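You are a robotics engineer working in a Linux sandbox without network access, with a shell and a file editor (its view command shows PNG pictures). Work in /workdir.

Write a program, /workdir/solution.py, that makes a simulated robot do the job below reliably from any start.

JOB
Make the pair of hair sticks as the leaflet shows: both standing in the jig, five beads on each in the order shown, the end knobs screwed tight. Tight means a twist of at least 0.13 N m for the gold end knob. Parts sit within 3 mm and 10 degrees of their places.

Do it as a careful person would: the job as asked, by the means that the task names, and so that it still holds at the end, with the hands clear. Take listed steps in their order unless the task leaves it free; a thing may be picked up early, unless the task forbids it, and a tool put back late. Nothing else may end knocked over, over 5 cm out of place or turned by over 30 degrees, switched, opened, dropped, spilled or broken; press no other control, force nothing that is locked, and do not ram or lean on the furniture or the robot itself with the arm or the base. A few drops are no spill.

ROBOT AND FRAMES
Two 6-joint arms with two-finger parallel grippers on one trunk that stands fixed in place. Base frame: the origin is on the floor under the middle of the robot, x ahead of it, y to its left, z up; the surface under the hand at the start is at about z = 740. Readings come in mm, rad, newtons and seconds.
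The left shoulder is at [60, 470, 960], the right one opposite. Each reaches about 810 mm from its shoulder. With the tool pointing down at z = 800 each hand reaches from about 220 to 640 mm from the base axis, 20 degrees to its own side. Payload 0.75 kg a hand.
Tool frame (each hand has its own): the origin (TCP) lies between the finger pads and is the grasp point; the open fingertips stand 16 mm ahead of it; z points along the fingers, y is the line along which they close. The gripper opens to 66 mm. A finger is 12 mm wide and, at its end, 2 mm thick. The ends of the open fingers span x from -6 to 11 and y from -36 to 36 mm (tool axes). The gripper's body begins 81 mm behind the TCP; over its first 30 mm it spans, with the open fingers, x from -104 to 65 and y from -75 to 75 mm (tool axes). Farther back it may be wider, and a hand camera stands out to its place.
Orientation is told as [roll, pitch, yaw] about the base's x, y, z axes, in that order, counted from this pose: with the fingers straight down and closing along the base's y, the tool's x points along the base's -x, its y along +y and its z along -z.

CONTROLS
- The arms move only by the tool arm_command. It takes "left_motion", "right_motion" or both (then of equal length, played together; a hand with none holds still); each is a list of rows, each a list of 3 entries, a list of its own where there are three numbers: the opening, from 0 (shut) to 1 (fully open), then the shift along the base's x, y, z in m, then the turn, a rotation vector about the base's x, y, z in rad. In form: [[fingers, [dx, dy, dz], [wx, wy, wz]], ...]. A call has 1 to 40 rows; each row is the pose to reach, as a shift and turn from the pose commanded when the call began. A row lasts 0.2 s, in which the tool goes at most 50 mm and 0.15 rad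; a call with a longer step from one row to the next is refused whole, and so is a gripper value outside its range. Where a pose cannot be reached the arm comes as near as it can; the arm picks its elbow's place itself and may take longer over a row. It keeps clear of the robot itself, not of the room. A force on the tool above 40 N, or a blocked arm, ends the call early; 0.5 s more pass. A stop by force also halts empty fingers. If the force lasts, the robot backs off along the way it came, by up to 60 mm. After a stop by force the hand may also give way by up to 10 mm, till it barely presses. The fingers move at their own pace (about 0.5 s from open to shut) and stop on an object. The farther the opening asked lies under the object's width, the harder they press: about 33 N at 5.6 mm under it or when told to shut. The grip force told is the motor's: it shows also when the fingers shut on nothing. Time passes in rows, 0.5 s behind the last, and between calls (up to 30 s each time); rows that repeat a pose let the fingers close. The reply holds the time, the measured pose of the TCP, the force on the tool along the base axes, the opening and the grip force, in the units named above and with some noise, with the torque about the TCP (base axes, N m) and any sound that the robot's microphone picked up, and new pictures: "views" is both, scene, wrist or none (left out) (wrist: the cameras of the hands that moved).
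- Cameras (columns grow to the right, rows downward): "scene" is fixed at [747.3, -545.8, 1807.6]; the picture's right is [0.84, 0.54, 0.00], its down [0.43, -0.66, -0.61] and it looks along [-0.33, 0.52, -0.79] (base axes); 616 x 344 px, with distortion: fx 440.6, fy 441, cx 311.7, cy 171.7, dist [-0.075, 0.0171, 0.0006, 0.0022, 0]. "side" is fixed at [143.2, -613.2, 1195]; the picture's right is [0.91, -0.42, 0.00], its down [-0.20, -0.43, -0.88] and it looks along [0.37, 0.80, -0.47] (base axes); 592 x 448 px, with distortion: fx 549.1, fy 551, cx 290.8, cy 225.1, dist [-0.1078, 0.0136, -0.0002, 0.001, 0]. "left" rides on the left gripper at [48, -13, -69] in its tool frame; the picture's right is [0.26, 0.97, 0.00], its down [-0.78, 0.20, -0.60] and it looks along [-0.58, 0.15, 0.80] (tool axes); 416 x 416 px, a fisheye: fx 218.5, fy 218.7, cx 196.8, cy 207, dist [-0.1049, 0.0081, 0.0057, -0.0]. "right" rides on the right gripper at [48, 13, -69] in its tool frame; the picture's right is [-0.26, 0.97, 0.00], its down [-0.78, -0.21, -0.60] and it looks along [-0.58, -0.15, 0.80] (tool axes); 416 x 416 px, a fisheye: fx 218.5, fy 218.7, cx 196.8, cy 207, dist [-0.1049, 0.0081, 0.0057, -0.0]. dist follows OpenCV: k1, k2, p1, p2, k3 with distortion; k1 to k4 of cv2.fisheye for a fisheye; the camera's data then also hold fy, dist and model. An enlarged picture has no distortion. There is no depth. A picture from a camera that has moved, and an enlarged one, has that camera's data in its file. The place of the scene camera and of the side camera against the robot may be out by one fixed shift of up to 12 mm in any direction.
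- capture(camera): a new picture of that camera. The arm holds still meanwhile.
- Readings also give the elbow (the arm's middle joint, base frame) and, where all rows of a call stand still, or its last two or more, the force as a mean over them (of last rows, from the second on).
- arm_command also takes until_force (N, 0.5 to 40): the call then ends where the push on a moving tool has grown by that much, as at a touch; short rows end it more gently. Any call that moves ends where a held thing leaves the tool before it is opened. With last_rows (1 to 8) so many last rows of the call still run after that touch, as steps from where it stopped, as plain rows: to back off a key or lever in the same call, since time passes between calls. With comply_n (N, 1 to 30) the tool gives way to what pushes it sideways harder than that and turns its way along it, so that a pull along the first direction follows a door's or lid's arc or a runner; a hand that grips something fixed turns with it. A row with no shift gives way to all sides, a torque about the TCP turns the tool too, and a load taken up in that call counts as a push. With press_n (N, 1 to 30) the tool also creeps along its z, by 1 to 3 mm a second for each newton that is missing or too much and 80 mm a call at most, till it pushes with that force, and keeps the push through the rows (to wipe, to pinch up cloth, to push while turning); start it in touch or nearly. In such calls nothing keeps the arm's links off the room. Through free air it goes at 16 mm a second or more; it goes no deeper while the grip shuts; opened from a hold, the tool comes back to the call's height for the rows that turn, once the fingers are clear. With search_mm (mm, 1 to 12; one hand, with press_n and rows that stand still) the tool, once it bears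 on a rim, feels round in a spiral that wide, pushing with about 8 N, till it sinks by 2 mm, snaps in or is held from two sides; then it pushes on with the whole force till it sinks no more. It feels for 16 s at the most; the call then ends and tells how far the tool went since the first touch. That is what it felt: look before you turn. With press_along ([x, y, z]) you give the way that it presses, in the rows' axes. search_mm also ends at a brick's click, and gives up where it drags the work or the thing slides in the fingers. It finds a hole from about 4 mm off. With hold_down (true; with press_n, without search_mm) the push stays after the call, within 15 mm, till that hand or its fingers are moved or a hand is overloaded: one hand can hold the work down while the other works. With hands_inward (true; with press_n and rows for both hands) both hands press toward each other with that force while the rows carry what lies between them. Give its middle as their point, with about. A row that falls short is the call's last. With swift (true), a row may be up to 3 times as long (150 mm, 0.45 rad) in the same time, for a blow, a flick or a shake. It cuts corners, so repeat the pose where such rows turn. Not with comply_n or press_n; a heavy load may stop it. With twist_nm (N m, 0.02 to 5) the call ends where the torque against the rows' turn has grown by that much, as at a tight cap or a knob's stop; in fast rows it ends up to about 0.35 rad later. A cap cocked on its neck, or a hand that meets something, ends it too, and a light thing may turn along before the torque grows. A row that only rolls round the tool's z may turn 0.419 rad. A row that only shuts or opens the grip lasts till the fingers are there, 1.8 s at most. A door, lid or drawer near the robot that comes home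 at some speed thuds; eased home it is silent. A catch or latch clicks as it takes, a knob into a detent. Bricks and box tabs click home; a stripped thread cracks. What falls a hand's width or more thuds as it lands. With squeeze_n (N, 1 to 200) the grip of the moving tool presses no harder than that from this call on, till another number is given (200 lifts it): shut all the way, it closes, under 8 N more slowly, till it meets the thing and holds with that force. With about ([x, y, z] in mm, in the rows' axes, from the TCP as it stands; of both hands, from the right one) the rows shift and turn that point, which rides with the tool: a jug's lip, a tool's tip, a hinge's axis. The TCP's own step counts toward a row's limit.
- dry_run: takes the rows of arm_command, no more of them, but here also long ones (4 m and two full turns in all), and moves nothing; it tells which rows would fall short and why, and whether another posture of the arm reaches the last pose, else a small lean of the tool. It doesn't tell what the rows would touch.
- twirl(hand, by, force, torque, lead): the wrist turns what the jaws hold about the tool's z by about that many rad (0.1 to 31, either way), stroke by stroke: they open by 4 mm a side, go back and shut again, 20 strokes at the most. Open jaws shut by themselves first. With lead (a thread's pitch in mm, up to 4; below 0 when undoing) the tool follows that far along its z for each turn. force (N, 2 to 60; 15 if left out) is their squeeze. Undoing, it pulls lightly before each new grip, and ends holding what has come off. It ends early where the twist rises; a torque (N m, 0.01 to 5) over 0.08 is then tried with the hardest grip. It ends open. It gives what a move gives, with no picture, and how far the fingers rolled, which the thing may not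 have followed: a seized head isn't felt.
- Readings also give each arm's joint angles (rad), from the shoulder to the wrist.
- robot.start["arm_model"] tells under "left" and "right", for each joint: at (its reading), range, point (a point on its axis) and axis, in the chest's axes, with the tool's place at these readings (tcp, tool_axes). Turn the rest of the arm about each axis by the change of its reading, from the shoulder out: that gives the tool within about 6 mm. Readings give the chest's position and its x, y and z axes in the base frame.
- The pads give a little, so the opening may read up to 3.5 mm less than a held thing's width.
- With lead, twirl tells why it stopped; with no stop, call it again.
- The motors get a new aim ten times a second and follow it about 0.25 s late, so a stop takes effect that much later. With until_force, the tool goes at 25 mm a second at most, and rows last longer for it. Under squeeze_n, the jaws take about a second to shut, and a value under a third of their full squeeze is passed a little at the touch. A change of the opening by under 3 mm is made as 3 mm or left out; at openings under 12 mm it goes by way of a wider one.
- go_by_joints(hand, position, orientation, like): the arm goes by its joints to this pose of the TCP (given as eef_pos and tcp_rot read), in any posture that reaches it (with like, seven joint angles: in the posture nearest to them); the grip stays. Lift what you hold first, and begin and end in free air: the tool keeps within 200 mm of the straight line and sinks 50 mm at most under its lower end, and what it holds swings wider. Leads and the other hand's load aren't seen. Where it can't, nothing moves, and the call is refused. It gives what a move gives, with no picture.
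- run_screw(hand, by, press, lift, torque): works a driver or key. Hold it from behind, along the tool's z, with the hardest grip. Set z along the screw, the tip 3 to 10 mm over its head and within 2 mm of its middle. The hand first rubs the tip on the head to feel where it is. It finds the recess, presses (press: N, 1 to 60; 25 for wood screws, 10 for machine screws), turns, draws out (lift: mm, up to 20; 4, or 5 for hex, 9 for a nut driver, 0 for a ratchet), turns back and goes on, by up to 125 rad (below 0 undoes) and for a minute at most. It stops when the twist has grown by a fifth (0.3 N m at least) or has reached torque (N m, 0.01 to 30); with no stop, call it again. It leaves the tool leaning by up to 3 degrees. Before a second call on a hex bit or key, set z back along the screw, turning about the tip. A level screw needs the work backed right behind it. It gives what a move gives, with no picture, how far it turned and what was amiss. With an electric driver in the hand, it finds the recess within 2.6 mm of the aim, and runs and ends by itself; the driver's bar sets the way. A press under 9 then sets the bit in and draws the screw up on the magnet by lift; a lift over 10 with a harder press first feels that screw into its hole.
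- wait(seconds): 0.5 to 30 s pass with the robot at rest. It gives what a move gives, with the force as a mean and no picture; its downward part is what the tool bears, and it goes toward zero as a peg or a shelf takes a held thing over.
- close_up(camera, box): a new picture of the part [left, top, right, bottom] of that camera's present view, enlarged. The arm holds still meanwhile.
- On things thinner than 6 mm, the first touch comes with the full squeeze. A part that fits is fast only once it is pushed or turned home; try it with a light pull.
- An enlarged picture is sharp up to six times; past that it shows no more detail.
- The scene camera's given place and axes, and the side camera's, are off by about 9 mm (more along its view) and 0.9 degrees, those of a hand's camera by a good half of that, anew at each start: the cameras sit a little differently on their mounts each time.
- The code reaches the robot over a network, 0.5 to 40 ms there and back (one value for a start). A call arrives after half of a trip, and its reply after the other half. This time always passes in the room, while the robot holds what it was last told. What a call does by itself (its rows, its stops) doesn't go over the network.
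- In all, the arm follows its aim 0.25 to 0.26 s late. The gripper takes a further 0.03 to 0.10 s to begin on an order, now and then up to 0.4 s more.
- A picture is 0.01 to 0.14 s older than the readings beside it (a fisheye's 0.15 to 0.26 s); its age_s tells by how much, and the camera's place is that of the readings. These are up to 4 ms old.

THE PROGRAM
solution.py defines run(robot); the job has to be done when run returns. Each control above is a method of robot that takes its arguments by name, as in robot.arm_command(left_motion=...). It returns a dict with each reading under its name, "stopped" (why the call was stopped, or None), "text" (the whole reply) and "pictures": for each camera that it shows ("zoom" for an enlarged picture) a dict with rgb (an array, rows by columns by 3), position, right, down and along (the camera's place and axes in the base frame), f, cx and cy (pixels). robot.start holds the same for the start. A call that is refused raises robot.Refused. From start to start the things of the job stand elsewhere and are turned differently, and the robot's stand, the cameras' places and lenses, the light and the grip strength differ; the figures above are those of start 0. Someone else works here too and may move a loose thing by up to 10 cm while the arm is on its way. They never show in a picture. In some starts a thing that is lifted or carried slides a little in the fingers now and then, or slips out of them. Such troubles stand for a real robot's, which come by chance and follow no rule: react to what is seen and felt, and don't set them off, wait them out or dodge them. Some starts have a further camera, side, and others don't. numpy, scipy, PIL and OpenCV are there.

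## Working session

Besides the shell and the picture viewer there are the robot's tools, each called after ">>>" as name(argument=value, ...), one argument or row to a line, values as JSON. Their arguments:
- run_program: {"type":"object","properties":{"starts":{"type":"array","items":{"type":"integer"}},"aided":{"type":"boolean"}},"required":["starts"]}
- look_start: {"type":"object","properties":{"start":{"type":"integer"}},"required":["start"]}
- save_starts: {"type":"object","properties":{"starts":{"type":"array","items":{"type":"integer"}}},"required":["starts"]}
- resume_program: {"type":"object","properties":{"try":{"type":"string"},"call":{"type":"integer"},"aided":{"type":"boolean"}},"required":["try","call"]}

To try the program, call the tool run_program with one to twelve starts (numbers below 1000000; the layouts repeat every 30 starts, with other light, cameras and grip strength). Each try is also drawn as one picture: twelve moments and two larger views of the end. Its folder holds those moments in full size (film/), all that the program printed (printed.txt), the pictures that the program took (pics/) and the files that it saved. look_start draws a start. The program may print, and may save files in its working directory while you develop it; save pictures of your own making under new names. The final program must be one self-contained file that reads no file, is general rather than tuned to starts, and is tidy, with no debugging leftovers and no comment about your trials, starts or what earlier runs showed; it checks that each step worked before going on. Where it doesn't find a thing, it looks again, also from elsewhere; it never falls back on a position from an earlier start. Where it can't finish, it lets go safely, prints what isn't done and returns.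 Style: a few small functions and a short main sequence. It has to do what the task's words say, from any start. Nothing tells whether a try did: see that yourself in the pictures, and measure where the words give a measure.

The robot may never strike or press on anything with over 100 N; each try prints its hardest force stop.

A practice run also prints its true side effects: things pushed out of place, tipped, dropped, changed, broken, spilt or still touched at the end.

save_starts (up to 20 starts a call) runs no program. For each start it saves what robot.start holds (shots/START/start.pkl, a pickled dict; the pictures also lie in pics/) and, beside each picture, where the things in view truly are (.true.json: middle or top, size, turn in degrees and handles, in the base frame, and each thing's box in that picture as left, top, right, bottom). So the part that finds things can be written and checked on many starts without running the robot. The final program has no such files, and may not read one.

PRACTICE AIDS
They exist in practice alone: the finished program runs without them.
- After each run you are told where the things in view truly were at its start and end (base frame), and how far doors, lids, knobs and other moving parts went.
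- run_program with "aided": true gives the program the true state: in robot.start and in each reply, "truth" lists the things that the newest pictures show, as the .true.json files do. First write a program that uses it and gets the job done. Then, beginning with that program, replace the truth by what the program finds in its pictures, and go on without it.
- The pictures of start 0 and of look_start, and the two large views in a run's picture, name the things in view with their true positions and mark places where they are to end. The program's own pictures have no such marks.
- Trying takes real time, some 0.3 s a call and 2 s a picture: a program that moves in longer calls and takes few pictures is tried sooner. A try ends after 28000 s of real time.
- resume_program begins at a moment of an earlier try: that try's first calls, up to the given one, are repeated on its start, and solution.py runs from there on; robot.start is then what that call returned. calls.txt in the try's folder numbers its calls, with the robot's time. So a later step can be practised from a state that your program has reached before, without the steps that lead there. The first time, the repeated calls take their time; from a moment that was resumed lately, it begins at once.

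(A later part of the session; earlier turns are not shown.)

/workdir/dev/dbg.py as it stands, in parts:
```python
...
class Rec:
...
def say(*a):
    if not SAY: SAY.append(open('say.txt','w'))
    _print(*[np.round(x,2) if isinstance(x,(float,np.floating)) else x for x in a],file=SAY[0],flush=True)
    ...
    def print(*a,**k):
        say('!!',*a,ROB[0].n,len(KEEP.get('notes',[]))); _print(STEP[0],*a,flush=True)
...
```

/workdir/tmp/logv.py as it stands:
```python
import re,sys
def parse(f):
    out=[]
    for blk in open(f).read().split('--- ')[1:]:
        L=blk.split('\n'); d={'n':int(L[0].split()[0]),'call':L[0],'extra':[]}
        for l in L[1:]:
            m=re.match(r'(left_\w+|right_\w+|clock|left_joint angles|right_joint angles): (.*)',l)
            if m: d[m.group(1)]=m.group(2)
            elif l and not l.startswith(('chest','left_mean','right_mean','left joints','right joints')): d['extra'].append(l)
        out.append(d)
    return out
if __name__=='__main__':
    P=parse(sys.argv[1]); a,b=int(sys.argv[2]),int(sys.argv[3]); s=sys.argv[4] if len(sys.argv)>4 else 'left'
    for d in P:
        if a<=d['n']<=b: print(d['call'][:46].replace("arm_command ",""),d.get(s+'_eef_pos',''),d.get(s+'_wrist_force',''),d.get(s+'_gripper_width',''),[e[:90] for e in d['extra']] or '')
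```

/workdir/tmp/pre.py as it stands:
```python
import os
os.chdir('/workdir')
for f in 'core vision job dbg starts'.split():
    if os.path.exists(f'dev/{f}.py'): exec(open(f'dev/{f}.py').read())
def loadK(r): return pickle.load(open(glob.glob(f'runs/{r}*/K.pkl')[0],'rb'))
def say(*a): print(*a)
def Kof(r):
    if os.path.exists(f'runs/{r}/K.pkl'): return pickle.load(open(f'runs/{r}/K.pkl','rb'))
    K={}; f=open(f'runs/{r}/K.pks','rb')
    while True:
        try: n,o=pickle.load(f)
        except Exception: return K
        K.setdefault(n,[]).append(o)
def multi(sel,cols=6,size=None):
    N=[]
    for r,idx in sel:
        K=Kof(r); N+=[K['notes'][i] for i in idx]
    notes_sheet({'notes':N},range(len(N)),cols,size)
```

>>> run_program(
  starts=[123,95,104,105,106,107,108,110,111,112,113,114],
)

```text
start 123: the program ran to its end; ended at 2727 s after 1144 calls; force stops 0; side effects: none; picture: runs/044_start123/film.png
truly, at the start (base frame, mm): brown hair stick middle [338.0, 302.0, 764.0], turned 0.0 degrees; gold spacer bead middle [381.0, -224.0, 748.0], turned -89.0 degrees; pink barrel bead middle [329.0, -133.0, 751.0], turned -89.0 degrees; white pearl bead middle [432.0, -269.0, 752.0], turned -89.0 degrees; teal faceted bead middle [380.0, -178.0, 751.0], turned -89.0 degrees; purple drum bead middle [332.0, -271.0, 749.0], turned -89.0 degrees; brown hair stick middle [386.0, 302.0, 764.0], turned 0.0 degrees; gold spacer bead middle [429.0, -131.0, 748.0], turned -89.0 degrees; pink barrel bead middle [382.0, -270.0, 751.0], turned -89.0 degrees; white pearl bead middle [330.0, -179.0, 752.0], turned -89.0 degrees; teal faceted bead middle [331.0, -225.0, 751.0], turned -89.0 degrees; purple drum bead middle [430.0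, -177.0, 749.0], turned -89.0 degrees; gold end knob middle [496.0, 322.0, 757.0], turned -91.0 degrees; gold end knob middle [535.0, 241.0, 748.0], turned -22.0 degrees; orange barrel bead middle [379.0, -132.0, 751.0], turned -89.0 degrees; bead tray middle [380.0, -201.0, 744.0], turned -89.0 degrees
truly, at the end (base frame, mm): brown hair stick middle [423.0, 40.0, 841.0], turned 89.0 degrees; gold spacer bead middle [424.0, 40.0, 871.0], turned -112.0 degrees; pink barrel bead middle [423.0, 120.0, 883.0], turned -95.0 degrees; white pearl bead middle [424.0, 40.0, 898.0], turned -79.0 degrees; teal faceted bead middle [424.0, 40.0, 913.0], turned -61.0 degrees; purple drum bead middle [423.0, 40.0, 925.0], turned -84.0 degrees; brown hair stick middle [422.0, 120.0, 841.0], turned 89.0 degrees; gold spacer bead middle [423.0, 120.0, 871.0], turned -95.0 degrees; pink barrel bead middle [424.0, 40.0, 883.0], turned -40.0 degrees; white pearl bead middle [424.0, 120.0, 898.0], turned -76.0 degrees; teal faceted bead middle [424.0, 120.0, 913.0], turned -67.0 degrees; purple drum bead middle [423.0, 120.0, 925.0], turned -58.0 degrees; gold end knob middle [423.0, 120.0, 941.0], turned 138.0 degrees; gold end knob middle [424.0, 40.0, 941.0], turned -48.0 degrees; green faceted bead middle [432.0, -224.0, 751.0], turned -89.0 degrees; bead tray middle [382.0, -202.0, 744.0], turned -89.0 degrees
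14 The fingers slipped on the seated end knob before they felt the full twist.
15 The fingers slipped on the seated end knob before they felt the full twist.
15 END 2727.1

start 95: the program ran to its end; ended at 2820 s after 1303 calls; force stops 0; side effects: bead pink on the floor; bead teal on the floor; picture: runs/044_start95/film.png
truly, at the start (base frame, mm): brown hair stick middle [388.0, 302.0, 764.0], turned 0.0 degrees; gold spacer bead middle [483.0, -215.0, 748.0], turned -88.0 degrees; pink barrel bead middle [429.0, -125.0, 751.0], turned -88.0 degrees; white pearl bead middle [534.0, -258.0, 752.0], turned -88.0 degrees; teal faceted bead middle [481.0, -169.0, 751.0], turned -88.0 degrees; purple drum bead middle [434.0, -262.0, 749.0], turned -88.0 degrees; brown hair stick middle [436.0, 302.0, 764.0], turned 0.0 degrees; gold spacer bead middle [529.0, -121.0, 748.0], turned -88.0 degrees; pink barrel bead middle [484.0, -260.0, 751.0], turned -88.0 degrees; white pearl bead middle [431.0, -171.0, 752.0], turned -88.0 degrees; teal faceted bead middle [433.0, -217.0, 751.0], turned -88.0 degrees; purple drum bead middle [531.0, -167.0, 749.0], turned -88.0 degrees; gold end knob middle [542.0, 324.0, 757.0], turned -90.0 degrees; gold end knob middle [534.0, 249.0, 755.0], turned 17.0 degrees; orange barrel bead middle [479.0, -123.0, 751.0], turned -88.0 degrees; bead tray middle [482.0, -192.0, 744.0], turned -88.0 degrees
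truly, at the end (base frame, mm): brown hair stick middle [472.0, 120.0, 841.0], turned 90.0 degrees; gold spacer bead middle [473.0, 120.0, 871.0], turned 74.0 degrees; pink barrel bead middle [713.0, -1171.0, 9.0], turned -107.0 degrees; white pearl bead middle [472.0, 40.0, 875.0], turned -138.0 degrees; teal faceted bead middle [406.0, 102.0, 7.0], turned -92.0 degrees; purple drum bead middle [472.0, 40.0, 888.0], turned 155.0 degrees; brown hair stick middle [472.0, 40.0, 841.0], turned 87.0 degrees; gold spacer bead middle [94.0, 154.0, 53.0], turned 147.0 degrees; pink barrel bead middle [472.0, 119.0, 883.0], turned -39.0 degrees; white pearl bead middle [472.0, 119.0, 898.0], turned -70.0 degrees; teal faceted bead middle [473.0, 120.0, 913.0], turned -81.0 degrees; purple drum bead middle [473.0, 120.0, 925.0], turned -79.0 degrees; gold end knob middle [472.0, 40.0, 941.0], turned 134.0 degrees; gold end knob middle [534.0, 249.0, 755.0], turned 17.0 degrees; orange barrel bead middle [479.0, -123.0, 751.0], turned -88.0 degrees; bead tray middle [482.0, -192.0, 744.0], turned -88.0 degrees
14 Trying again: the end knob is not screwed home.
14 Trying again: the end knob is not screwed home.
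14 Trying again: the end knob is not screwed home.
14 Trying again: the end knob is not screwed home.
14 Trying again: the end knob is not screwed home.
14 Trying again: the left arm was stopped: out of reach.
14 Trying again: the end knob is not screwed home.
14 FAILED screwing on the right end knob

start 104: the program ran to its end; ended at 666 s after 296 calls; force stops 0; side effects: none; picture: runs/044_start104/film.png
truly, at the start (base frame, mm): brown hair stick middle [338.0, 302.0, 764.0], turned 0.0 degrees; gold spacer bead middle [356.0, -140.0, 748.0], turned -66.0 degrees; pink barrel bead middle [272.0, -76.0, 751.0], turned -66.0 degrees; white pearl bead middle [420.0, -161.0, 752.0], turned -66.0 degrees; teal faceted bead middle [337.0, -98.0, 751.0], turned -66.0 degrees; purple drum bead middle [329.0, -202.0, 749.0], turned -66.0 degrees; brown hair stick middle [386.0, 302.0, 764.0], turned 0.0 degrees; gold spacer bead middle [363.0, -35.0, 748.0], turned -66.0 degrees; pink barrel bead middle [375.0, -181.0, 751.0], turned -66.0 degrees; white pearl bead middle [291.0, -118.0, 752.0], turned -66.0 degrees; teal faceted bead middle [310.0, -160.0, 751.0], turned -66.0 degrees; purple drum bead middle [382.0, -77.0, 749.0], turned -66.0 degrees; gold end knob middle [491.0, 320.0, 757.0], turned -84.0 degrees; gold end knob middle [492.0, 276.0, 757.0], turned -90.0 degrees; orange barrel bead middle [318.0, -56.0, 751.0], turned -66.0 degrees; green faceted bead middle [401.0, -119.0, 751.0], turned -66.0 degrees
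truly, at the end (base frame, mm): brown hair stick middle [422.0, 40.0, 841.0], turned 90.0 degrees; gold spacer bead middle [356.0, -140.0, 748.0], turned -66.0 degrees; pink barrel bead middle [272.0, -76.0, 751.0], turned -66.0 degrees; white pearl bead middle [420.0, -161.0, 752.0], turned -66.0 degrees; teal faceted bead middle [337.0, -98.0, 751.0], turned -66.0 degrees; purple drum bead middle [329.0, -202.0, 749.0], turned -66.0 degrees; brown hair stick middle [338.0, 117.0, 788.0], turned 91.0 degrees; gold spacer bead middle [363.0, -35.0, 748.0], turned -66.0 degrees; pink barrel bead middle [375.0, -181.0, 751.0], turned -66.0 degrees; white pearl bead middle [291.0, -118.0, 752.0], turned -66.0 degrees; teal faceted bead middle [310.0, -160.0, 751.0], turned -66.0 degrees; purple drum bead middle [382.0, -77.0, 749.0], turned -66.0 degrees; gold end knob middle [491.0, 320.0, 757.0], turned -84.0 degrees; gold end knob middle [492.0, 276.0, 757.0], turned -90.0 degrees; bandana middle [440.0, -490.0, 744.0], its own corners [[242.0, -586.0, 740.0], [495.0, -506.0, 744.0], [645.0, -440.0, 741.0], [335.0, -571.0, 741.0]], 60% lying open; bead tray middle [346.0, -119.0, 744.0], turned -66.0 degrees
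3 Trying again: the stick does not stand in its slot.
3 Trying again: the left arm finds no free way to [325. 102. 839.].
3 Trying again: the left arm finds no free way to [326. 103. 840.].
3 Trying again: the left arm finds no free way to [325. 103. 839.].
3 Trying again: the left arm finds no free way to [325. 102. 838.].
3 Trying again: the left arm finds no free way to [325. 103. 840.].
3 Trying again: the left arm finds no free way to [326. 104. 843.].
3 FAILED standing the left stick in the jig

start 105: the program ran to its end; ended at 2587 s after 1178 calls; force stops 0; side effects: finial is still touched; picture: runs/044_start105/film.png
truly, at the start (base frame, mm): brown hair stick middle [438.0, 302.0, 764.0], turned 0.0 degrees; gold spacer bead middle [458.0, -163.0, 748.0], turned -83.0 degrees; pink barrel bead middle [397.0, -78.0, 751.0], turned -83.0 degrees; white pearl bead middle [514.0, -202.0, 752.0], turned -83.0 degrees; teal faceted bead middle [452.0, -118.0, 751.0], turned -83.0 degrees; purple drum bead middle [415.0, -215.0, 749.0], turned -83.0 degrees; brown hair stick middle [486.0, 302.0, 764.0], turned 0.0 degrees; gold spacer bead middle [496.0, -65.0, 748.0], turned -83.0 degrees; pink barrel bead middle [464.0, -209.0, 751.0], turned -83.0 degrees; white pearl bead middle [403.0, -124.0, 752.0], turned -83.0 degrees; teal faceted bead middle [409.0, -170.0, 751.0], turned -83.0 degrees; purple drum bead middle [502.0, -111.0, 749.0], turned -83.0 degrees; gold end knob middle [592.0, 318.0, 757.0], turned -85.0 degrees; gold end knob middle [592.0, 276.0, 757.0], turned -90.0 degrees; orange barrel bead middle [447.0, -72.0, 751.0], turned -83.0 degrees; bead tray middle [455.0, -140.0, 744.0], turned -83.0 degrees
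truly, at the end (base frame, mm): brown hair stick middle [523.0, 39.0, 841.0], turned 90.0 degrees; gold spacer bead middle [524.0, 38.0, 871.0], turned 67.0 degrees; pink barrel bead middle [521.0, 120.0, 883.0], turned -63.0 degrees; white pearl bead middle [522.0, 120.0, 898.0], turned -60.0 degrees; teal faceted bead middle [525.0, 33.0, 914.0], turned -37.0 degrees; purple drum bead middle [522.0, 120.0, 925.0], turned -46.0 degrees; brown hair stick middle [522.0, 120.0, 841.0], turned 90.0 degrees; gold spacer bead middle [522.0, 120.0, 871.0], turned -123.0 degrees; pink barrel bead middle [524.0, 38.0, 883.0], turned -41.0 degrees; white pearl bead middle [529.0, 32.0, 898.0], turned -51.0 degrees; teal faceted bead middle [521.0, 120.0, 913.0], turned -86.0 degrees; purple drum bead middle [525.0, 32.0, 926.0], turned -84.0 degrees; gold end knob middle [592.0, 318.0, 757.0], turned -85.0 degrees; gold end knob middle [524.0, 37.0, 940.0], turned -38.0 degrees; orange barrel bead middle [447.0, -72.0, 751.0], turned -83.0 degrees; leaflet middle [744.0, -61.0, 873.0], turned -85.0 degrees
14 Trying again: the left arm was stopped: stopped in row 7 (left hand): the held thing left the tool; the commanded pose is now the measured one.
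14 Trying again: the left arm was stopped: stopped in row 5 (left hand): the held thing left the tool; the commanded pose is now the measured one.
14 Trying again: the left arm was stopped: stopped in row 5 (left hand): the held thing left the tool; the commanded pose is now the measured one.
14 Trying again: the left arm was stopped: stopped in row 5 (left hand): the held thing left the tool; the commanded pose is now the measured one.
14 Trying again: the left arm was stopped: stopped in row 6 (left hand): the held thing left the tool; the commanded pose is now the measured one.
14 Trying again: the left arm was stopped: stopped in row 6 (left hand): the held thing left the tool; the commanded pose is now the measured one.
14 Trying again: the left arm was stopped: stopped in row 5 (left hand): the held thing left the tool; the commanded pose is now the measured one.
14 FAILED screwing on the right end knob

start 106: the program ran to its end; ended at 3226 s after 1446 calls; force stops 0; side effects: none; picture: runs/044_start106/film.png
truly, at the start (base frame, mm): brown hair stick middle [338.0, 302.0, 764.0], turned 0.0 degrees; gold spacer bead middle [417.0, -220.0, 748.0], turned -69.0 degrees; pink barrel bead middle [337.0, -152.0, 751.0], turned -69.0 degrees; white pearl bead middle [480.0, -245.0, 752.0], turned -69.0 degrees; teal faceted bead middle [400.0, -177.0, 751.0], turned -69.0 degrees; purple drum bead middle [387.0, -281.0, 749.0], turned -69.0 degrees; brown hair stick middle [386.0, 302.0, 764.0], turned 0.0 degrees; gold spacer bead middle [431.0, -116.0, 748.0], turned -69.0 degrees; pink barrel bead middle [433.0, -263.0, 751.0], turned -69.0 degrees; white pearl bead middle [354.0, -195.0, 752.0], turned -69.0 degrees;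 teal faceted bead middle [370.0, -238.0, 751.0], turned -69.0 degrees; purple drum bead middle [447.0, -159.0, 749.0], turned -69.0 degrees; gold end knob middle [482.0, 313.0, 757.0], turned -51.0 degrees; gold end knob middle [486.0, 271.0, 757.0], turned -86.0 degrees; orange barrel bead middle [384.0, -134.0, 751.0], turned -69.0 degrees; bead tray middle [409.0, -198.0, 744.0], turned -69.0 degrees
truly, at the end (base frame, mm): brown hair stick middle [422.0, 40.0, 841.0], turned 86.0 degrees; gold spacer bead middle [423.0, 120.0, 871.0], turned -144.0 degrees; pink barrel bead middle [356.0, 35.0, 749.0], turned 54.0 degrees; white pearl bead middle [423.0, 40.0, 898.0], turned -150.0 degrees; teal faceted bead middle [423.0, 40.0, 913.0], turned 87.0 degrees; purple drum bead middle [423.0, 40.0, 925.0], turned 50.0 degrees; brown hair stick middle [422.0, 120.0, 841.0], turned 89.0 degrees; gold spacer bead middle [423.0, 40.0, 871.0], turned -97.0 degrees; pink barrel bead middle [423.0, 40.0, 883.0], turned -61.0 degrees; white pearl bead middle [423.0, 120.0, 884.0], turned -132.0 degrees; teal faceted bead middle [417.0, 120.0, 899.0], turned -66.0 degrees; purple drum bead middle [423.0, 120.0, 911.0], turned -67.0 degrees; gold end knob middle [422.0, 40.0, 941.0], turned -16.0 degrees; gold end knob middle [424.0, 121.0, 941.0], turned -72.0 degrees; bead tray middle [409.0, -199.0, 744.0], turned -69.0 degrees; green faceted bead middle [464.0, -202.0, 751.0], turned -69.0 degrees
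4 Trying again: the gold spacer is not where it was thought to be.
15 Trying again: the end knob is not screwed home.
15 Trying again: the end knob is not screwed home.
15 Trying again: the end knob is not screwed home.
15 Trying again: the end knob is not screwed home.
15 Trying again: the end knob is not screwed home.
15 Trying again: the end knob is not screwed home.
15 Trying again: the end knob is not screwed home.
15 FAILED screwing on the left end knob

start 107: the program ran to its end; ended at 2846 s after 1211 calls; force stops 0; side effects: none; picture: runs/044_start107/film.png
truly, at the start (base frame, mm): brown hair stick middle [338.0, 302.0, 764.0], turned 0.0 degrees; gold spacer bead middle [350.0, -136.0, 748.0], turned -119.0 degrees; pink barrel bead middle [350.0, -31.0, 751.0], turned -119.0 degrees; white pearl bead middle [372.0, -200.0, 752.0], turned -119.0 degrees; teal faceted bead middle [372.0, -95.0, 751.0], turned -119.0 degrees; purple drum bead middle [284.0, -152.0, 749.0], turned -119.0 degrees; brown hair stick middle [386.0, 302.0, 764.0], turned 0.0 degrees; gold spacer bead middle [438.0, -79.0, 748.0], turned -119.0 degrees; pink barrel bead middle [328.0, -176.0, 751.0], turned -119.0 degrees; white pearl bead middle [328.0, -71.0, 752.0], turned -119.0 degrees; teal faceted bead middle [306.0, -112.0, 751.0], turned -119.0 degrees; purple drum bead middle [416.0, -119.0, 749.0], turned -119.0 degrees; gold end knob middle [491.0, 331.0, 757.0], turned -88.0 degrees; gold end knob middle [492.0, 276.0, 757.0], turned -90.0 degrees; orange barrel bead middle [394.0, -55.0, 751.0], turned -119.0 degrees; bead tray middle [361.0, -116.0, 744.0], turned -119.0 degrees
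truly, at the end (base frame, mm): brown hair stick middle [422.0, 40.0, 841.0], turned 90.0 degrees; gold spacer bead middle [424.0, 120.0, 871.0], turned -46.0 degrees; pink barrel bead middle [423.0, 40.0, 883.0], turned -128.0 degrees; white pearl bead middle [423.0, 40.0, 898.0], turned -101.0 degrees; teal faceted bead middle [424.0, 120.0, 913.0], turned -101.0 degrees; purple drum bead middle [424.0, 119.0, 925.0], turned -46.0 degrees; brown hair stick middle [423.0, 120.0, 841.0], turned 90.0 degrees; gold spacer bead middle [422.0, 40.0, 871.0], turned -118.0 degrees; pink barrel bead middle [424.0, 120.0, 883.0], turned 23.0 degrees; white pearl bead middle [424.0, 120.0, 898.0], turned -65.0 degrees; teal faceted bead middle [423.0, 40.0, 913.0], turned -102.0 degrees; purple drum bead middle [423.0, 40.0, 925.0], turned -139.0 degrees; gold end knob middle [424.0, 120.0, 941.0], turned -46.0 degrees; gold end knob middle [422.0, 40.0, 941.0], turned -76.0 degrees; green faceted bead middle [394.0, -160.0, 751.0], turned -119.0 degrees; bandana middle [440.0, -490.0, 744.0], its own corners [[242.0, -586.0, 740.0], [495.0, -506.0, 744.0], [645.0, -440.0, 741.0], [336.0, -571.0, 741.0]], 60% lying open
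11 Trying again: the pictures do not agree.
11 Trying again: the pictures do not agree.
11 Trying again: the pictures do not agree.
11 Trying again: the pictures do not agree.
14 Trying again: there is no room to move the end knob.
15 Trying again: no loose end knob is to be seen.
15 END 2846.4

start 108: the program ran to its end; ended at 2489 s after 1058 calls; force stops 0; side effects: none; picture: runs/044_start108/film.png
truly, at the start (base frame, mm): brown hair stick middle [388.0, 352.0, 764.0], turned 0.0 degrees; gold spacer bead middle [438.0, -181.0, 748.0], turned -94.0 degrees; pink barrel bead middle [394.0, -86.0, 751.0], turned -94.0 degrees; white pearl bead middle [486.0, -230.0, 752.0], turned -94.0 degrees; teal faceted bead middle [441.0, -135.0, 751.0], turned -94.0 degrees; purple drum bead middle [386.0, -224.0, 749.0], turned -94.0 degrees; brown hair stick middle [436.0, 352.0, 764.0], turned 0.0 degrees; gold spacer bead middle [494.0, -92.0, 748.0], turned -94.0 degrees; pink barrel bead middle [436.0, -227.0, 751.0], turned -94.0 degrees; white pearl bead middle [391.0, -132.0, 752.0], turned -94.0 degrees; teal faceted bead middle [389.0, -178.0, 751.0], turned -94.0 degrees; purple drum bead middle [491.0, -138.0, 749.0], turned -94.0 degrees; gold end knob middle [539.0, 379.0, 757.0], turned -100.0 degrees; gold end knob middle [541.0, 318.0, 757.0], turned -90.0 degrees; orange barrel bead middle [444.0, -89.0, 751.0], turned -94.0 degrees; bead tray middle [440.0, -158.0, 744.0], turned -94.0 degrees
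truly, at the end (base frame, mm): brown hair stick middle [472.0, 170.0, 841.0], turned 88.0 degrees; gold spacer bead middle [473.0, 90.0, 871.0], turned -122.0 degrees; pink barrel bead middle [473.0, 170.0, 883.0], turned -92.0 degrees; white pearl bead middle [474.0, 90.0, 898.0], turned -82.0 degrees; teal faceted bead middle [473.0, 170.0, 913.0], turned -76.0 degrees; purple drum bead middle [473.0, 171.0, 925.0], turned -82.0 degrees; brown hair stick middle [472.0, 90.0, 841.0], turned 89.0 degrees; gold spacer bead middle [472.0, 170.0, 871.0], turned -149.0 degrees; pink barrel bead middle [474.0, 90.0, 883.0], turned -66.0 degrees; white pearl bead middle [473.0, 170.0, 898.0], turned -99.0 degrees; teal faceted bead middle [474.0, 90.0, 913.0], turned -94.0 degrees; purple drum bead middle [473.0, 90.0, 925.0], turned -112.0 degrees; gold end knob middle [474.0, 90.0, 941.0], turned 141.0 degrees; gold end knob middle [473.0, 170.0, 941.0], turned -1.0 degrees; bandana middle [490.0, -440.0, 744.0], its own corners [[292.0, -536.0, 740.0], [545.0, -456.0, 744.0], [695.0, -390.0, 741.0], [385.0, -521.0, 741.0]], 60% lying open; bead tray middle [440.0, -158.0, 744.0], turned -94.0 degrees
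14 The fingers slipped on the seated end knob before they felt the full twist.
15 END 2489.0

start 110: the program ran to its end; ended at 3006 s after 1327 calls; force stops 0; side effects: bead pink on the floor; picture: runs/044_start110/film.png
truly, at the start (base frame, mm): brown hair stick middle [388.0, 402.0, 764.0], turned 0.0 degrees; gold spacer bead middle [424.0, -48.0, 748.0], turned -87.0 degrees; pink barrel bead middle [369.0, 41.0, 751.0], turned -87.0 degrees; white pearl bead middle [476.0, -91.0, 752.0], turned -87.0 degrees; teal faceted bead middle [421.0, -2.0, 751.0], turned -87.0 degrees; purple drum bead middle [376.0, -96.0, 749.0], turned -87.0 degrees; brown hair stick middle [436.0, 402.0, 764.0], turned 0.0 degrees; gold spacer bead middle [468.0, 47.0, 748.0], turned -87.0 degrees; pink barrel bead middle [426.0, -94.0, 751.0], turned -87.0 degrees; white pearl bead middle [371.0, -5.0, 752.0], turned -87.0 degrees; teal faceted bead middle [374.0, -51.0, 751.0], turned -87.0 degrees; purple drum bead middle [471.0, 1.0, 749.0], turned -87.0 degrees; gold end knob middle [548.0, 424.0, 757.0], turned -87.0 degrees; gold end knob middle [541.0, 367.0, 757.0], turned 139.0 degrees; orange barrel bead middle [418.0, 44.0, 751.0], turned -87.0 degrees; bead tray middle [422.0, -25.0, 744.0], turned -87.0 degrees
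truly, at the end (base frame, mm): brown hair stick middle [472.0, 220.0, 841.0], turned 87.0 degrees; gold spacer bead middle [454.0, 348.0, 744.0], turned 139.0 degrees; pink barrel bead middle [-314.0, 258.0, 7.0], turned 113.0 degrees; white pearl bead middle [473.0, 140.0, 898.0], turned -66.0 degrees; teal faceted bead middle [474.0, 140.0, 913.0], turned -82.0 degrees; purple drum bead middle [474.0, 140.0, 925.0], turned -75.0 degrees; brown hair stick middle [472.0, 140.0, 841.0], turned 88.0 degrees; gold spacer bead middle [473.0, 140.0, 871.0], turned -140.0 degrees; pink barrel bead middle [473.0, 140.0, 883.0], turned -66.0 degrees; white pearl bead middle [472.0, 220.0, 875.0], turned -33.0 degrees; teal faceted bead middle [472.0, 221.0, 890.0], turned 30.0 degrees; purple drum bead middle [472.0, 221.0, 903.0], turned 101.0 degrees; gold end knob middle [473.0, 140.0, 941.0], turned 134.0 degrees; gold end knob middle [472.0, 221.0, 941.0], turned -177.0 degrees; bandana middle [490.0, -390.0, 744.0], its own corners [[292.0, -486.0, 740.0], [545.0, -406.0, 744.0], [695.0, -340.0, 741.0], [386.0, -471.0, 741.0]], 60% lying open; leaflet middle [664.0, 68.0, 873.0], turned -86.0 degrees
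15 Trying again: the end knob does not catch on the thread.
15 Trying again: the left arm was stopped: stopped in row 4 (left hand): the held thing left the tool; the commanded pose is now the measured one.
15 Trying again: the end knob is not screwed home.
15 Trying again: the end knob is not screwed home.
15 Trying again: the end knob is not screwed home.
15 Trying again: the end knob is not screwed home.
15 Trying again: the end knob is not screwed home.
15 FAILED screwing on the left end knob

start 111: the program ran to its end; ended at 2604 s after 1142 calls; force stops 0; side effects: none; picture: runs/044_start111/film.png
truly, at the start (base frame, mm): brown hair stick middle [338.0, 302.0, 764.0], turned 0.0 degrees; gold spacer bead middle [361.0, -193.0, 748.0], turned -107.0 degrees; pink barrel bead middle [340.0, -91.0, 751.0], turned -107.0 degrees; white pearl bead middle [396.0, -252.0, 752.0], turned -107.0 degrees; teal faceted bead middle [375.0, -149.0, 751.0], turned -107.0 degrees; purple drum bead middle [300.0, -223.0, 749.0], turned -107.0 degrees; brown hair stick middle [386.0, 302.0, 764.0], turned 0.0 degrees; gold spacer bead middle [436.0, -119.0, 748.0], turned -107.0 degrees; pink barrel bead middle [348.0, -237.0, 751.0], turned -107.0 degrees; white pearl bead middle [327.0, -135.0, 752.0], turned -107.0 degrees; teal faceted bead middle [313.0, -179.0, 751.0], turned -107.0 degrees; purple drum bead middle [422.0, -163.0, 749.0], turned -107.0 degrees; gold end knob middle [492.0, 324.0, 757.0], turned -90.0 degrees; gold end knob middle [491.0, 269.0, 757.0], turned -90.0 degrees; orange barrel bead middle [388.0, -105.0, 751.0], turned -107.0 degrees; bead tray middle [368.0, -171.0, 744.0], turned -107.0 degrees
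truly, at the end (base frame, mm): brown hair stick middle [422.0, 120.0, 841.0], turned 87.0 degrees; gold spacer bead middle [421.0, 41.0, 871.0], turned -126.0 degrees; pink barrel bead middle [420.0, 40.0, 883.0], turned -98.0 degrees; white pearl bead middle [422.0, 120.0, 898.0], turned -78.0 degrees; teal faceted bead middle [422.0, 120.0, 913.0], turned -85.0 degrees; purple drum bead middle [419.0, 40.0, 925.0], turned -144.0 degrees; brown hair stick middle [421.0, 40.0, 841.0], turned 90.0 degrees; gold spacer bead middle [422.0, 120.0, 871.0], turned -134.0 degrees; pink barrel bead middle [422.0, 120.0, 883.0], turned -62.0 degrees; white pearl bead middle [420.0, 40.0, 898.0], turned -119.0 degrees; teal faceted bead middle [419.0, 40.0, 913.0], turned -86.0 degrees; purple drum bead middle [422.0, 120.0, 925.0], turned 149.0 degrees; gold end knob middle [420.0, 40.0, 941.0], turned 135.0 degrees; gold end knob middle [422.0, 120.0, 941.0], turned -51.0 degrees; green faceted bead middle [409.0, -207.0, 751.0], turned -107.0 degrees; bead tray middle [368.0, -170.0, 744.0], turned -107.0 degrees
15 Trying again: there is no room to move the end knob.
15 END 2603.7

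start 112: the program ran to its end; ended at 2677 s after 1200 calls; force stops 0; side effects: none; picture: runs/044_start112/film.png
truly, at the start (base frame, mm): brown hair stick middle [388.0, 302.0, 764.0], turned 0.0 degrees; gold spacer bead middle [415.0, -175.0, 748.0], turned -109.0 degrees; pink barrel bead middle [397.0, -71.0, 751.0], turned -109.0 degrees; white pearl bead middle [447.0, -234.0, 752.0], turned -109.0 degrees; teal faceted bead middle [430.0, -131.0, 751.0], turned -109.0 degrees; purple drum bead middle [352.0, -202.0, 749.0], turned -109.0 degrees; brown hair stick middle [436.0, 302.0, 764.0], turned 0.0 degrees; gold spacer bead middle [492.0, -104.0, 748.0], turned -109.0 degrees; pink barrel bead middle [400.0, -218.0, 751.0], turned -109.0 degrees; white pearl bead middle [382.0, -115.0, 752.0], turned -109.0 degrees; teal faceted bead middle [367.0, -158.0, 751.0], turned -109.0 degrees; purple drum bead middle [477.0, -148.0, 749.0], turned -109.0 degrees; gold end knob middle [542.0, 333.0, 757.0], turned -94.0 degrees; gold end knob middle [539.0, 277.0, 757.0], turned -93.0 degrees; orange barrel bead middle [445.0, -88.0, 751.0], turned -109.0 degrees; bead tray middle [422.0, -153.0, 744.0], turned -109.0 degrees
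truly, at the end (base frame, mm): brown hair stick middle [472.0, 120.0, 841.0], turned 89.0 degrees; gold spacer bead middle [474.0, 40.0, 871.0], turned -129.0 degrees; pink barrel bead middle [474.0, 40.0, 883.0], turned -128.0 degrees; white pearl bead middle [474.0, 40.0, 898.0], turned -91.0 degrees; teal faceted bead middle [474.0, 40.0, 913.0], turned -109.0 degrees; purple drum bead middle [474.0, 120.0, 925.0], turned -102.0 degrees; brown hair stick middle [473.0, 40.0, 841.0], turned 90.0 degrees; gold spacer bead middle [473.0, 120.0, 871.0], turned -124.0 degrees; pink barrel bead middle [473.0, 120.0, 883.0], turned -17.0 degrees; white pearl bead middle [473.0, 120.0, 898.0], turned -106.0 degrees; teal faceted bead middle [473.0, 120.0, 913.0], turned -98.0 degrees; purple drum bead middle [475.0, 40.0, 925.0], turned -109.0 degrees; gold end knob middle [473.0, 120.0, 941.0], turned 137.0 degrees; gold end knob middle [474.0, 40.0, 941.0], turned -60.0 degrees; green faceted bead middle [462.0, -191.0, 751.0], turned -109.0 degrees; bead tray middle [422.0, -153.0, 744.0], turned -109.0 degrees
15 Trying again: no loose end knob is to be seen.
15 END 2677.0

start 113: the program ran to its end; ended at 2844 s after 1237 calls; force stops 0; side effects: none; picture: runs/044_start113/film.png
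truly, at the start (base frame, mm): brown hair stick middle [438.0, 302.0, 764.0], turned 0.0 degrees; gold spacer bead middle [423.0, -160.0, 748.0], turned -88.0 degrees; pink barrel bead middle [369.0, -70.0, 751.0], turned -88.0 degrees; white pearl bead middle [475.0, -204.0, 752.0], turned -88.0 degrees; teal faceted bead middle [421.0, -114.0, 751.0], turned -88.0 degrees; purple drum bead middle [375.0, -208.0, 749.0], turned -88.0 degrees; brown hair stick middle [486.0, 302.0, 764.0], turned 0.0 degrees; gold spacer bead middle [469.0, -66.0, 748.0], turned -88.0 degrees; pink barrel bead middle [425.0, -206.0, 751.0], turned -88.0 degrees; white pearl bead middle [371.0, -116.0, 752.0], turned -88.0 degrees; teal faceted bead middle [373.0, -162.0, 751.0], turned -88.0 degrees; purple drum bead middle [471.0, -112.0, 749.0], turned -88.0 degrees; gold end knob middle [590.0, 329.0, 757.0], turned -86.0 degrees; gold end knob middle [596.0, 280.0, 757.0], turned -93.0 degrees; orange barrel bead middle [419.0, -68.0, 751.0], turned -88.0 degrees; bead tray middle [422.0, -137.0, 744.0], turned -88.0 degrees
truly, at the end (base frame, mm): brown hair stick middle [522.0, 40.0, 841.0], turned 89.0 degrees; gold spacer bead middle [522.0, 120.0, 871.0], turned 173.0 degrees; pink barrel bead middle [522.0, 120.0, 883.0], turned -101.0 degrees; white pearl bead middle [522.0, 120.0, 898.0], turned -102.0 degrees; teal faceted bead middle [521.0, 40.0, 913.0], turned -117.0 degrees; purple drum bead middle [522.0, 40.0, 925.0], turned -127.0 degrees; brown hair stick middle [522.0, 120.0, 841.0], turned 88.0 degrees; gold spacer bead middle [521.0, 39.0, 871.0], turned -118.0 degrees; pink barrel bead middle [521.0, 40.0, 883.0], turned -95.0 degrees; white pearl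 bead middle [521.0, 40.0, 898.0], turned -125.0 degrees; teal faceted bead middle [522.0, 120.0, 913.0], turned -102.0 degrees; purple drum bead middle [523.0, 120.0, 925.0], turned -142.0 degrees; gold end knob middle [522.0, 40.0, 941.0], turned -64.0 degrees; gold end knob middle [523.0, 120.0, 941.0], turned -35.0 degrees; bead tray middle [423.0, -138.0, 744.0], turned -88.0 degrees; green faceted bead middle [474.0, -159.0, 751.0], turned -88.0 degrees
4 Trying again: the gold spacer is not where it was thought to be.
15 The fingers slipped on the seated end knob before they felt the full twist.
15 END 2843.8

start 114: the program ran to its end; ended at 1292 s after 566 calls; force stops 0; side effects: none; picture: runs/044_start114/film.png
truly, at the start (base frame, mm): brown hair stick middle [288.0, 352.0, 764.0], turned 0.0 degrees; gold spacer bead middle [325.0, -155.0, 748.0], turned -71.0 degrees; pink barrel bead middle [249.0, -84.0, 751.0], turned -71.0 degrees; white pearl bead middle [387.0, -183.0, 752.0], turned -71.0 degrees; teal faceted bead middle [311.0, -111.0, 751.0], turned -71.0 degrees; purple drum bead middle [293.0, -214.0, 749.0], turned -71.0 degrees; brown hair stick middle [336.0, 352.0, 764.0], turned 0.0 degrees; gold spacer bead middle [344.0, -52.0, 748.0], turned -71.0 degrees; pink barrel bead middle [340.0, -199.0, 751.0], turned -71.0 degrees; white pearl bead middle [263.0, -127.0, 752.0], turned -71.0 degrees; teal faceted bead middle [278.0, -171.0, 751.0], turned -71.0 degrees; purple drum bead middle [358.0, -95.0, 749.0], turned -71.0 degrees; gold end knob middle [442.0, 374.0, 757.0], turned -90.0 degrees; gold end knob middle [441.0, 322.0, 757.0], turned -90.0 degrees; orange barrel bead middle [296.0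, -68.0, 751.0], turned -71.0 degrees; bead tray middle [318.0, -133.0, 744.0], turned -71.0 degrees
truly, at the end (base frame, mm): brown hair stick middle [372.0, 170.0, 841.0], turned 90.0 degrees; gold spacer bead middle [372.0, 89.0, 871.0], turned -54.0 degrees; pink barrel bead middle [372.0, 89.0, 883.0], turned 20.0 degrees; white pearl bead middle [387.0, -183.0, 752.0], turned -71.0 degrees; teal faceted bead middle [311.0, -111.0, 751.0], turned -71.0 degrees; purple drum bead middle [293.0, -214.0, 749.0], turned -71.0 degrees; brown hair stick middle [372.0, 90.0, 841.0], turned 90.0 degrees; gold spacer bead middle [372.0, 170.0, 872.0], turned -38.0 degrees; pink barrel bead middle [183.0, 65.0, 747.0], turned 27.0 degrees; white pearl bead middle [263.0, -127.0, 752.0], turned -71.0 degrees; teal faceted bead middle [278.0, -171.0, 751.0], turned -71.0 degrees; purple drum bead middle [358.0, -95.0, 749.0], turned -71.0 degrees; gold end knob middle [442.0, 374.0, 757.0], turned -90.0 degrees; gold end knob middle [441.0, 322.0, 757.0], turned -90.0 degrees; bandana middle [390.0, -440.0, 744.0], its own corners [[192.0, -536.0, 740.0], [445.0, -456.0, 744.0], [595.0, -390.0, 741.0], [285.0, -521.0, 741.0]], 60% lying open; green faceted bead middle [373.0, -139.0, 751.0], turned -71.0 degrees
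7 Trying again: the pink bead is not where it was thought to be.
7 Trying again: no loose pink bead is to be seen.
7 Trying again: no loose pink bead is to be seen.
7 Trying again: no loose pink bead is to be seen.
7 Trying again: no loose pink bead is to be seen.
7 Trying again: no loose pink bead is to be seen.
7 Trying again: no loose pink bead is to be seen.
7 FAILED threading the left pink bead
```

```bash
cd /workdir; cat > tmp/ks.py <<'E'
import sys,re,numpy as np
for r in sys.argv[2:]:
    t=open(f'runs/{r}/say.txt').read(); t=t[t.index('=== '+sys.argv[1]):]; print('\n#####',r); n=0
    for l in t.split('\n'):
        a=[np.array(x.split(),float) for x in re.findall(r'\[([-\d. e]+)\]',l)]; w=l.split(); f=lambda v:','.join('%.0f'%(x+0) for x in np.round(v)+0.)
        if l.startswith('grip'): print(f'({f(a[1])})',end='')
        elif l.startswith('stroke'): print(('T' if w[1]!='0.08' else '')+('*'+w[3] if w[5]=='True' else '')+(f'>{f(a[0])}' if np.linalg.norm(a[0])>3 else '')+(f'w{w[6]}' if abs(float(w[6])-14.8)>.35 else ''),end=' ')
        elif l.startswith('gap'): print(f'\ngap {a[0][2]} {w[-1]}',end=' ')
        elif l.startswith('press'): print(f'press {f(a[0])}',end=' ')
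        elif l.startswith('knob is'): print(w[-1],end=' ')
        elif l.startswith('on pin'): print(l[:40],end=' ')
        elif l.startswith(('!!','===')):
            print('\n'+l[:70],l[-10:]); n+=l.startswith('!!')
            if n>1: break
E
python3 tmp/ks.py 14 044_start95 044_start105; python3 tmp/ks.py 15 044_start106 044_start110; grep -B22 heard runs/044_start{95,105,106,110}/log.txt | grep "\-\-\- \|heard" | cut -c1-110
```

```text
##### 044_start95

=== 14 screwing on the right end knob 1550.4 725 191 .4 725 191
press 0,-1,-2 
gap 1.86 0.5 on pin [-0.09  1.81  3.22] 0.98 [ 4.59   True (0,0,2) (0,-1,1) (1,0,1) (1,-1,0) (0,-1,0)>-1,0,3 (0,1,0) (0,0,0) (0,1,-2) (-1,0,1)>0,-1,4 (0,0,-1) (0,1,-1) (0,0,1) (0,0,2)>-1,1,3 (0,0,-1) (0,0,-1) (0,0,2) (0,1,0) (0,0,-1) (1,-1,1) (0,0,-1) (1,0,0) (1,0,1) (-1,0,2) (0,1,0)*0.21 (0,0,-2)*0.25 (0,-1,-1)T (0,0,1)T (1,0,0)T (0,-1,0)T (0,1,1)
gap 23.0 0.15 (-1,0,-1)
gap 11.41 0.05 
!! Trying again: the end knob is not screwed home. 953 209 e. 953 209
on pin [ 0.14  2.11 -0.72] 0.98 [ 4.59   (1,0,-2) (0,0,0) (1,0,0) (0,0,-1)*0.16 (0,0,0)*0.19 (0,0,0)T (0,0,0)T*0.08 (0,0,2)T (0,0,1)T (-1,0,-2)
gap 22.78 0.15 (-1,0,1)
gap 9.45 0.13 
!! Trying again: the end knob is not screwed home. 1022 214 . 1022 214

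##### 044_start105

=== 14 screwing on the right end knob 1502.6 685 183 .6 685 183
press 2,-1,0 
gap 19.61 0.91 press 2,-2,0 
gap 21.89 0.35 press 1,0,0 
gap 0.31 0.38 on pin [ 1.07 -0.13  2.35] 0.92 [ 4.52   True (-1,0,-1) (0,0,0) (0,-1,0) (0,-1,1) (0,1,-1)>2,1,3 (0,0,0) (0,0,1) (0,0,-1) (0,-1,0) (1,1,1) (-1,0,2)>2,1,2w14.4 (1,0,1) (1,0,-1) (-1,-1,2) (0,0,-1) (0,1,-2) (-1,-1,-1) (-1,0,0) (0,0,-1) (0,-1,-3) (-1,0,1)w14.3 (0,0,0) (0,0,-1) (0,1,1) (1,1,0) (0,1,-1)*0.11 (0,0,-2)*0.21 (1,0,-4)T>0,1,-4 (0,0,1)Tw14.4 (1,1,1)Tw14.4 (0,1,1)
!! Trying again: the left arm was stopped: stopped in row 7 (left hand e. 952 203
on pin [-0.7  -0.47 -1.29] 0.97 [ 4.71   (0,-1,0)*0.14 (0,0,0) (-1,0,1)*0.0>0,1,8w0.0 (-1,0,-3)*0.2>-3,1,-2 (0,1,1)
!! Trying again: the left arm was stopped: stopped in row 5 (left hand . 1005 204

##### 044_start106

=== 15 screwing on the left end knob 2098.4 941 212 .4 941 212
press 1,-1,-2 
gap 2.65 0.52 on pin [-0.9  -0.3   0.87] 0.8 [ 4.76  0 True (0,0,1) (0,0,1) (0,-2,-1) (0,1,0) (0,-1,-1) (0,-1,-1) (0,0,0) (-1,0,0) (0,1,-1) (0,0,1) (0,0,-1) (0,0,2) (-1,1,-1) (1,1,-1) (0,1,-1) (1,0,-1) (0,0,0)*0.06 (1,0,-1)*0.14 (0,0,-2)T*-0.0 (-1,0,0)T (0,0,0)T (0,1,-1)T (0,-1,0)
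gap 13.56 0.96 (0,-1,0)
gap 14.32 0.78 
!! Trying again: the end knob is not screwed home. 1108 229 . 1108 229
on pin [0.08 0.96 0.01] 0.88 [ 4.84  0.2 (0,1,-1)*0.0 (-1,0,-1)*0.11 (0,-1,-1)T*0.03 (1,0,1)T*-0.01 (0,-1,-1)T*-0.01 (0,-1,-2)T (0,0,0)
gap 13.74 0.9 (0,-1,1)
gap 13.95 0.84 
!! Trying again: the end knob is not screwed home. 1171 234 . 1171 234

##### 044_start110

=== 15 screwing on the left end knob 1743.0 768 174 .0 768 174
press 2,-1,0 
gap 12.75 0.83 press 4,-2,1 
gap 12.26 0.72 press 1,-1,-2 
gap 17.3 0.58 press 2,-1,-1 
gap 16.72 0.49 press 1,-3,-1 
gap 17.31 0.59 press 3,-3,1 
gap 17.62 0.64 press 0,1,-1 
gap 16.85 0.54 
!! Trying again: the end knob does not catch on the thread. 891 205 d. 891 205

!! Trying again: the left arm was stopped: stopped in row 4 (left hand e. 892 205
runs/044_start95/log.txt:heard: thud, thud, thud
runs/044_start95/log.txt:heard: thud, thud, thud
runs/044_start95/log.txt:heard: thud, thud
runs/044_start106/log.txt:heard: thud
runs/044_start110/log.txt:heard: thud
runs/044_start110/log.txt:heard: thudgrep: warning: stray \ before -
grep: warning: stray \ before -
```

```bash
cd /workdir; python3 - <<'E'
import sys; sys.path.insert(0,'tmp')
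from logv import parse
for s in (95,105,106,110,104,114):
    P=parse(f'runs/044_start{s}/log.txt')
    for i,d in enumerate(P):
        if any('heard' in e for e in d['extra']):
            print('##',s)
            for q in P[max(0,i-5):i+2]:
                if 'close' not in q['call']: print('  ',q['call'][:50].replace('arm_command ',''),q.get('clock'),q.get('left_eef_pos'),q.get('left_wrist_force'),q.get('left_gripper_width'),[e[:60] for e in q['extra'] if 'head' not in e])
E
cat > tmp/a.py <<'E'
exec(open('/workdir/tmp/pre.py').read())
sel=[]
for s,a,b in ((95,191,209),(105,183,203),(106,212,229),(110,174,205)):
    K=Kof(f'044_start{s}'); sel.append((f'044_start{s}',[i for i in range(a,b) if K['notes'][i][0] in('under','on end knob')][:{95:4,105:4,106:4,110:6}[s]]))
print(sel); multi(sel,6,260)
E
python3 tmp/a.py
```

```text
## 95
   757 {'left_motion': 10} 1631.0 [471.9, 46.9, 976.1] [-4.1, 4.1, -3.6] 14.5 []
   760 {'left_motion': 11} 1634.2 [472.3, 44.9, 962.3] [-1.2, -0.4, 0.7] 14.5 []
   761 {'left_motion': 3} 1635.5 [472.3, 45.1, 962.0] [7.2, -4.6, 1.5] 29.7 []
   762 {'left_motion': 10} 1638.1 [472.2, 46.1, 1001.8] [-5.9, 4.4, -3.3] 29.7 ['heard: thud, thud, thud']
## 95
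   760 {'left_motion': 11} 1634.2 [472.3, 44.9, 962.3] [-1.2, -0.4, 0.7] 14.5 []
   761 {'left_motion': 3} 1635.5 [472.3, 45.1, 962.0] [7.2, -4.6, 1.5] 29.7 []
   762 {'left_motion': 10} 1638.1 [472.2, 46.1, 1001.8] [-5.9, 4.4, -3.3] 29.7 ['heard: thud, thud, thud']
   764 {'left_motion': 22} 1643.3 [468.4, 45.8, 991.8] [-3.3, 5.0, -3.0] 29.7 ['heard: thud, thud, thud']
   765 {'left_motion': 6} 1645.0 [469.4, 44.5, 968.6] [3.4, -3.9, 1.3] 29.7 []
## 95
   913 {'left_motion': 10} 2039.1 [468.1, 44.7, 954.5] [-1.1, 1.3, -1.7] 29.7 []
   914 {'left_motion': 6} 2040.8 [468.3, 43.3, 967.6] [1.8, -2.2, 0.5] 29.7 []
   915 {'left_motion': 10} 2043.3 [468.4, 44.6, 953.5] [-1.2, 2.1, -1.5] 29.7 []
   916 {'left_motion': 3} 2044.7 [468.4, 44.5, 953.7] [0.0, -1.1, 0.7] 15.0 []
   917 {'left_motion': 12, 'twist_nm': 0. 2045.8 [468.2, 45.8, 956.7] [-5.5, 6.9, -2.8] 15.0 ['stopped in row 3 (left hand): the torque grew by the amount ']
   918 {'left_motion': 3} 2047.1 [469.2, 44.7, 957.8] [3.8, -1.8, 1.8] 29.9 ['heard: thud, thud']
   919 {'left_motion': 6} 2048.9 [469.5, 43.1, 948.3] [2.4, -3.3, 1.4] 29.9 []
## 106
   995 {'left_motion': 3} 2224.1 [414.9, 116.3, 953.7] [-3.1, 2.9, -1.1] 14.8 []
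   996 {'left_motion': 30, 'twist_nm': 0. 2233.5 [423.6, 116.7, 958.5] [4.9, -3.3, 2.9] 14.8 []
   997 {'left_motion': 3} 2234.8 [424.0, 117.8, 958.0] [4.7, -3.2, 1.6] 29.8 []
   998 {'left_motion': 31} 2241.6 [415.4, 116.1, 951.7] [-4.6, 5.3, -3.0] 29.8 []
   999 {'left_motion': 3} 2242.9 [416.0, 115.7, 952.0] [2.0, -1.7, 1.1] 15.0 []
   1000 {'left_motion': 30, 'twist_nm': 0 2249.4 [423.2, 117.5, 958.0] [-1.7, 0.8, -0.6] 15.0 ['heard: thud']
   1001 {'left_motion': 3} 2250.7 [423.5, 117.8, 958.2] [-0.6, 0.4, -1.3] 30.0 []
## 110
   824 {'left_motion': 6} 1864.3 [468.1, 226.8, 973.2] [2.4, -0.9, 1.0] 14.7 []
   825 {'left_motion': 9} 1866.7 [467.0, 226.7, 959.6] [-2.0, 0.5, -3.0] 14.7 []
   826 {'left_motion': 6} 1868.4 [467.8, 226.5, 974.8] [-1.2, 0.6, -1.3] 14.7 []
   827 {'left_motion': 10} 1871.0 [467.9, 227.9, 963.2] [0.5, 0.0, -2.5] 14.7 []
   828 {'left_motion': 6} 1872.7 [468.3, 226.2, 975.5] [1.6, 0.0, -1.4] 14.7 []
   829 {'left_motion': 10} 1875.2 [467.1, 225.8, 964.1] [0.9, -1.0, -1.4] 14.7 ['heard: thud']
   830 {'left_motion': 6} 1877.0 [467.6, 227.4, 976.3] [0.1, 0.5, -0.5] 14.7 []
## 110
   1167 {'left_motion': 12, 'twist_nm': 0 2696.5 [469.0, 224.5, 954.0] [1.8, -1.3, 0.6] 14.7 []
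   1168 {'left_motion': 3} 2697.8 [469.6, 224.3, 954.1] [2.6, -0.4, 0.3] 29.8 []
   1169 {'left_motion': 16} 2701.6 [466.6, 221.8, 950.8] [1.8, -1.9, 0.5] 29.8 []
   1170 {'left_motion': 6} 2703.3 [467.6, 221.1, 962.1] [-1.7, 2.1, -3.1] 29.8 []
   1171 {'left_motion': 9} 2705.7 [469.2, 221.1, 953.8] [4.4, -3.1, 0.9] 29.8 []
   1172 {'left_motion': 3} 2707.0 [469.3, 221.4, 953.8] [3.1, -2.9, 1.3] 14.7 ['heard: thud']
[('044_start95', [203, 204, 206, 208]), ('044_start105', [195, 198, 201, 202]), ('044_start106', [223, 224, 226, 228]), ('044_start110', [186, 189, 192, 195, 198, 201])]
```

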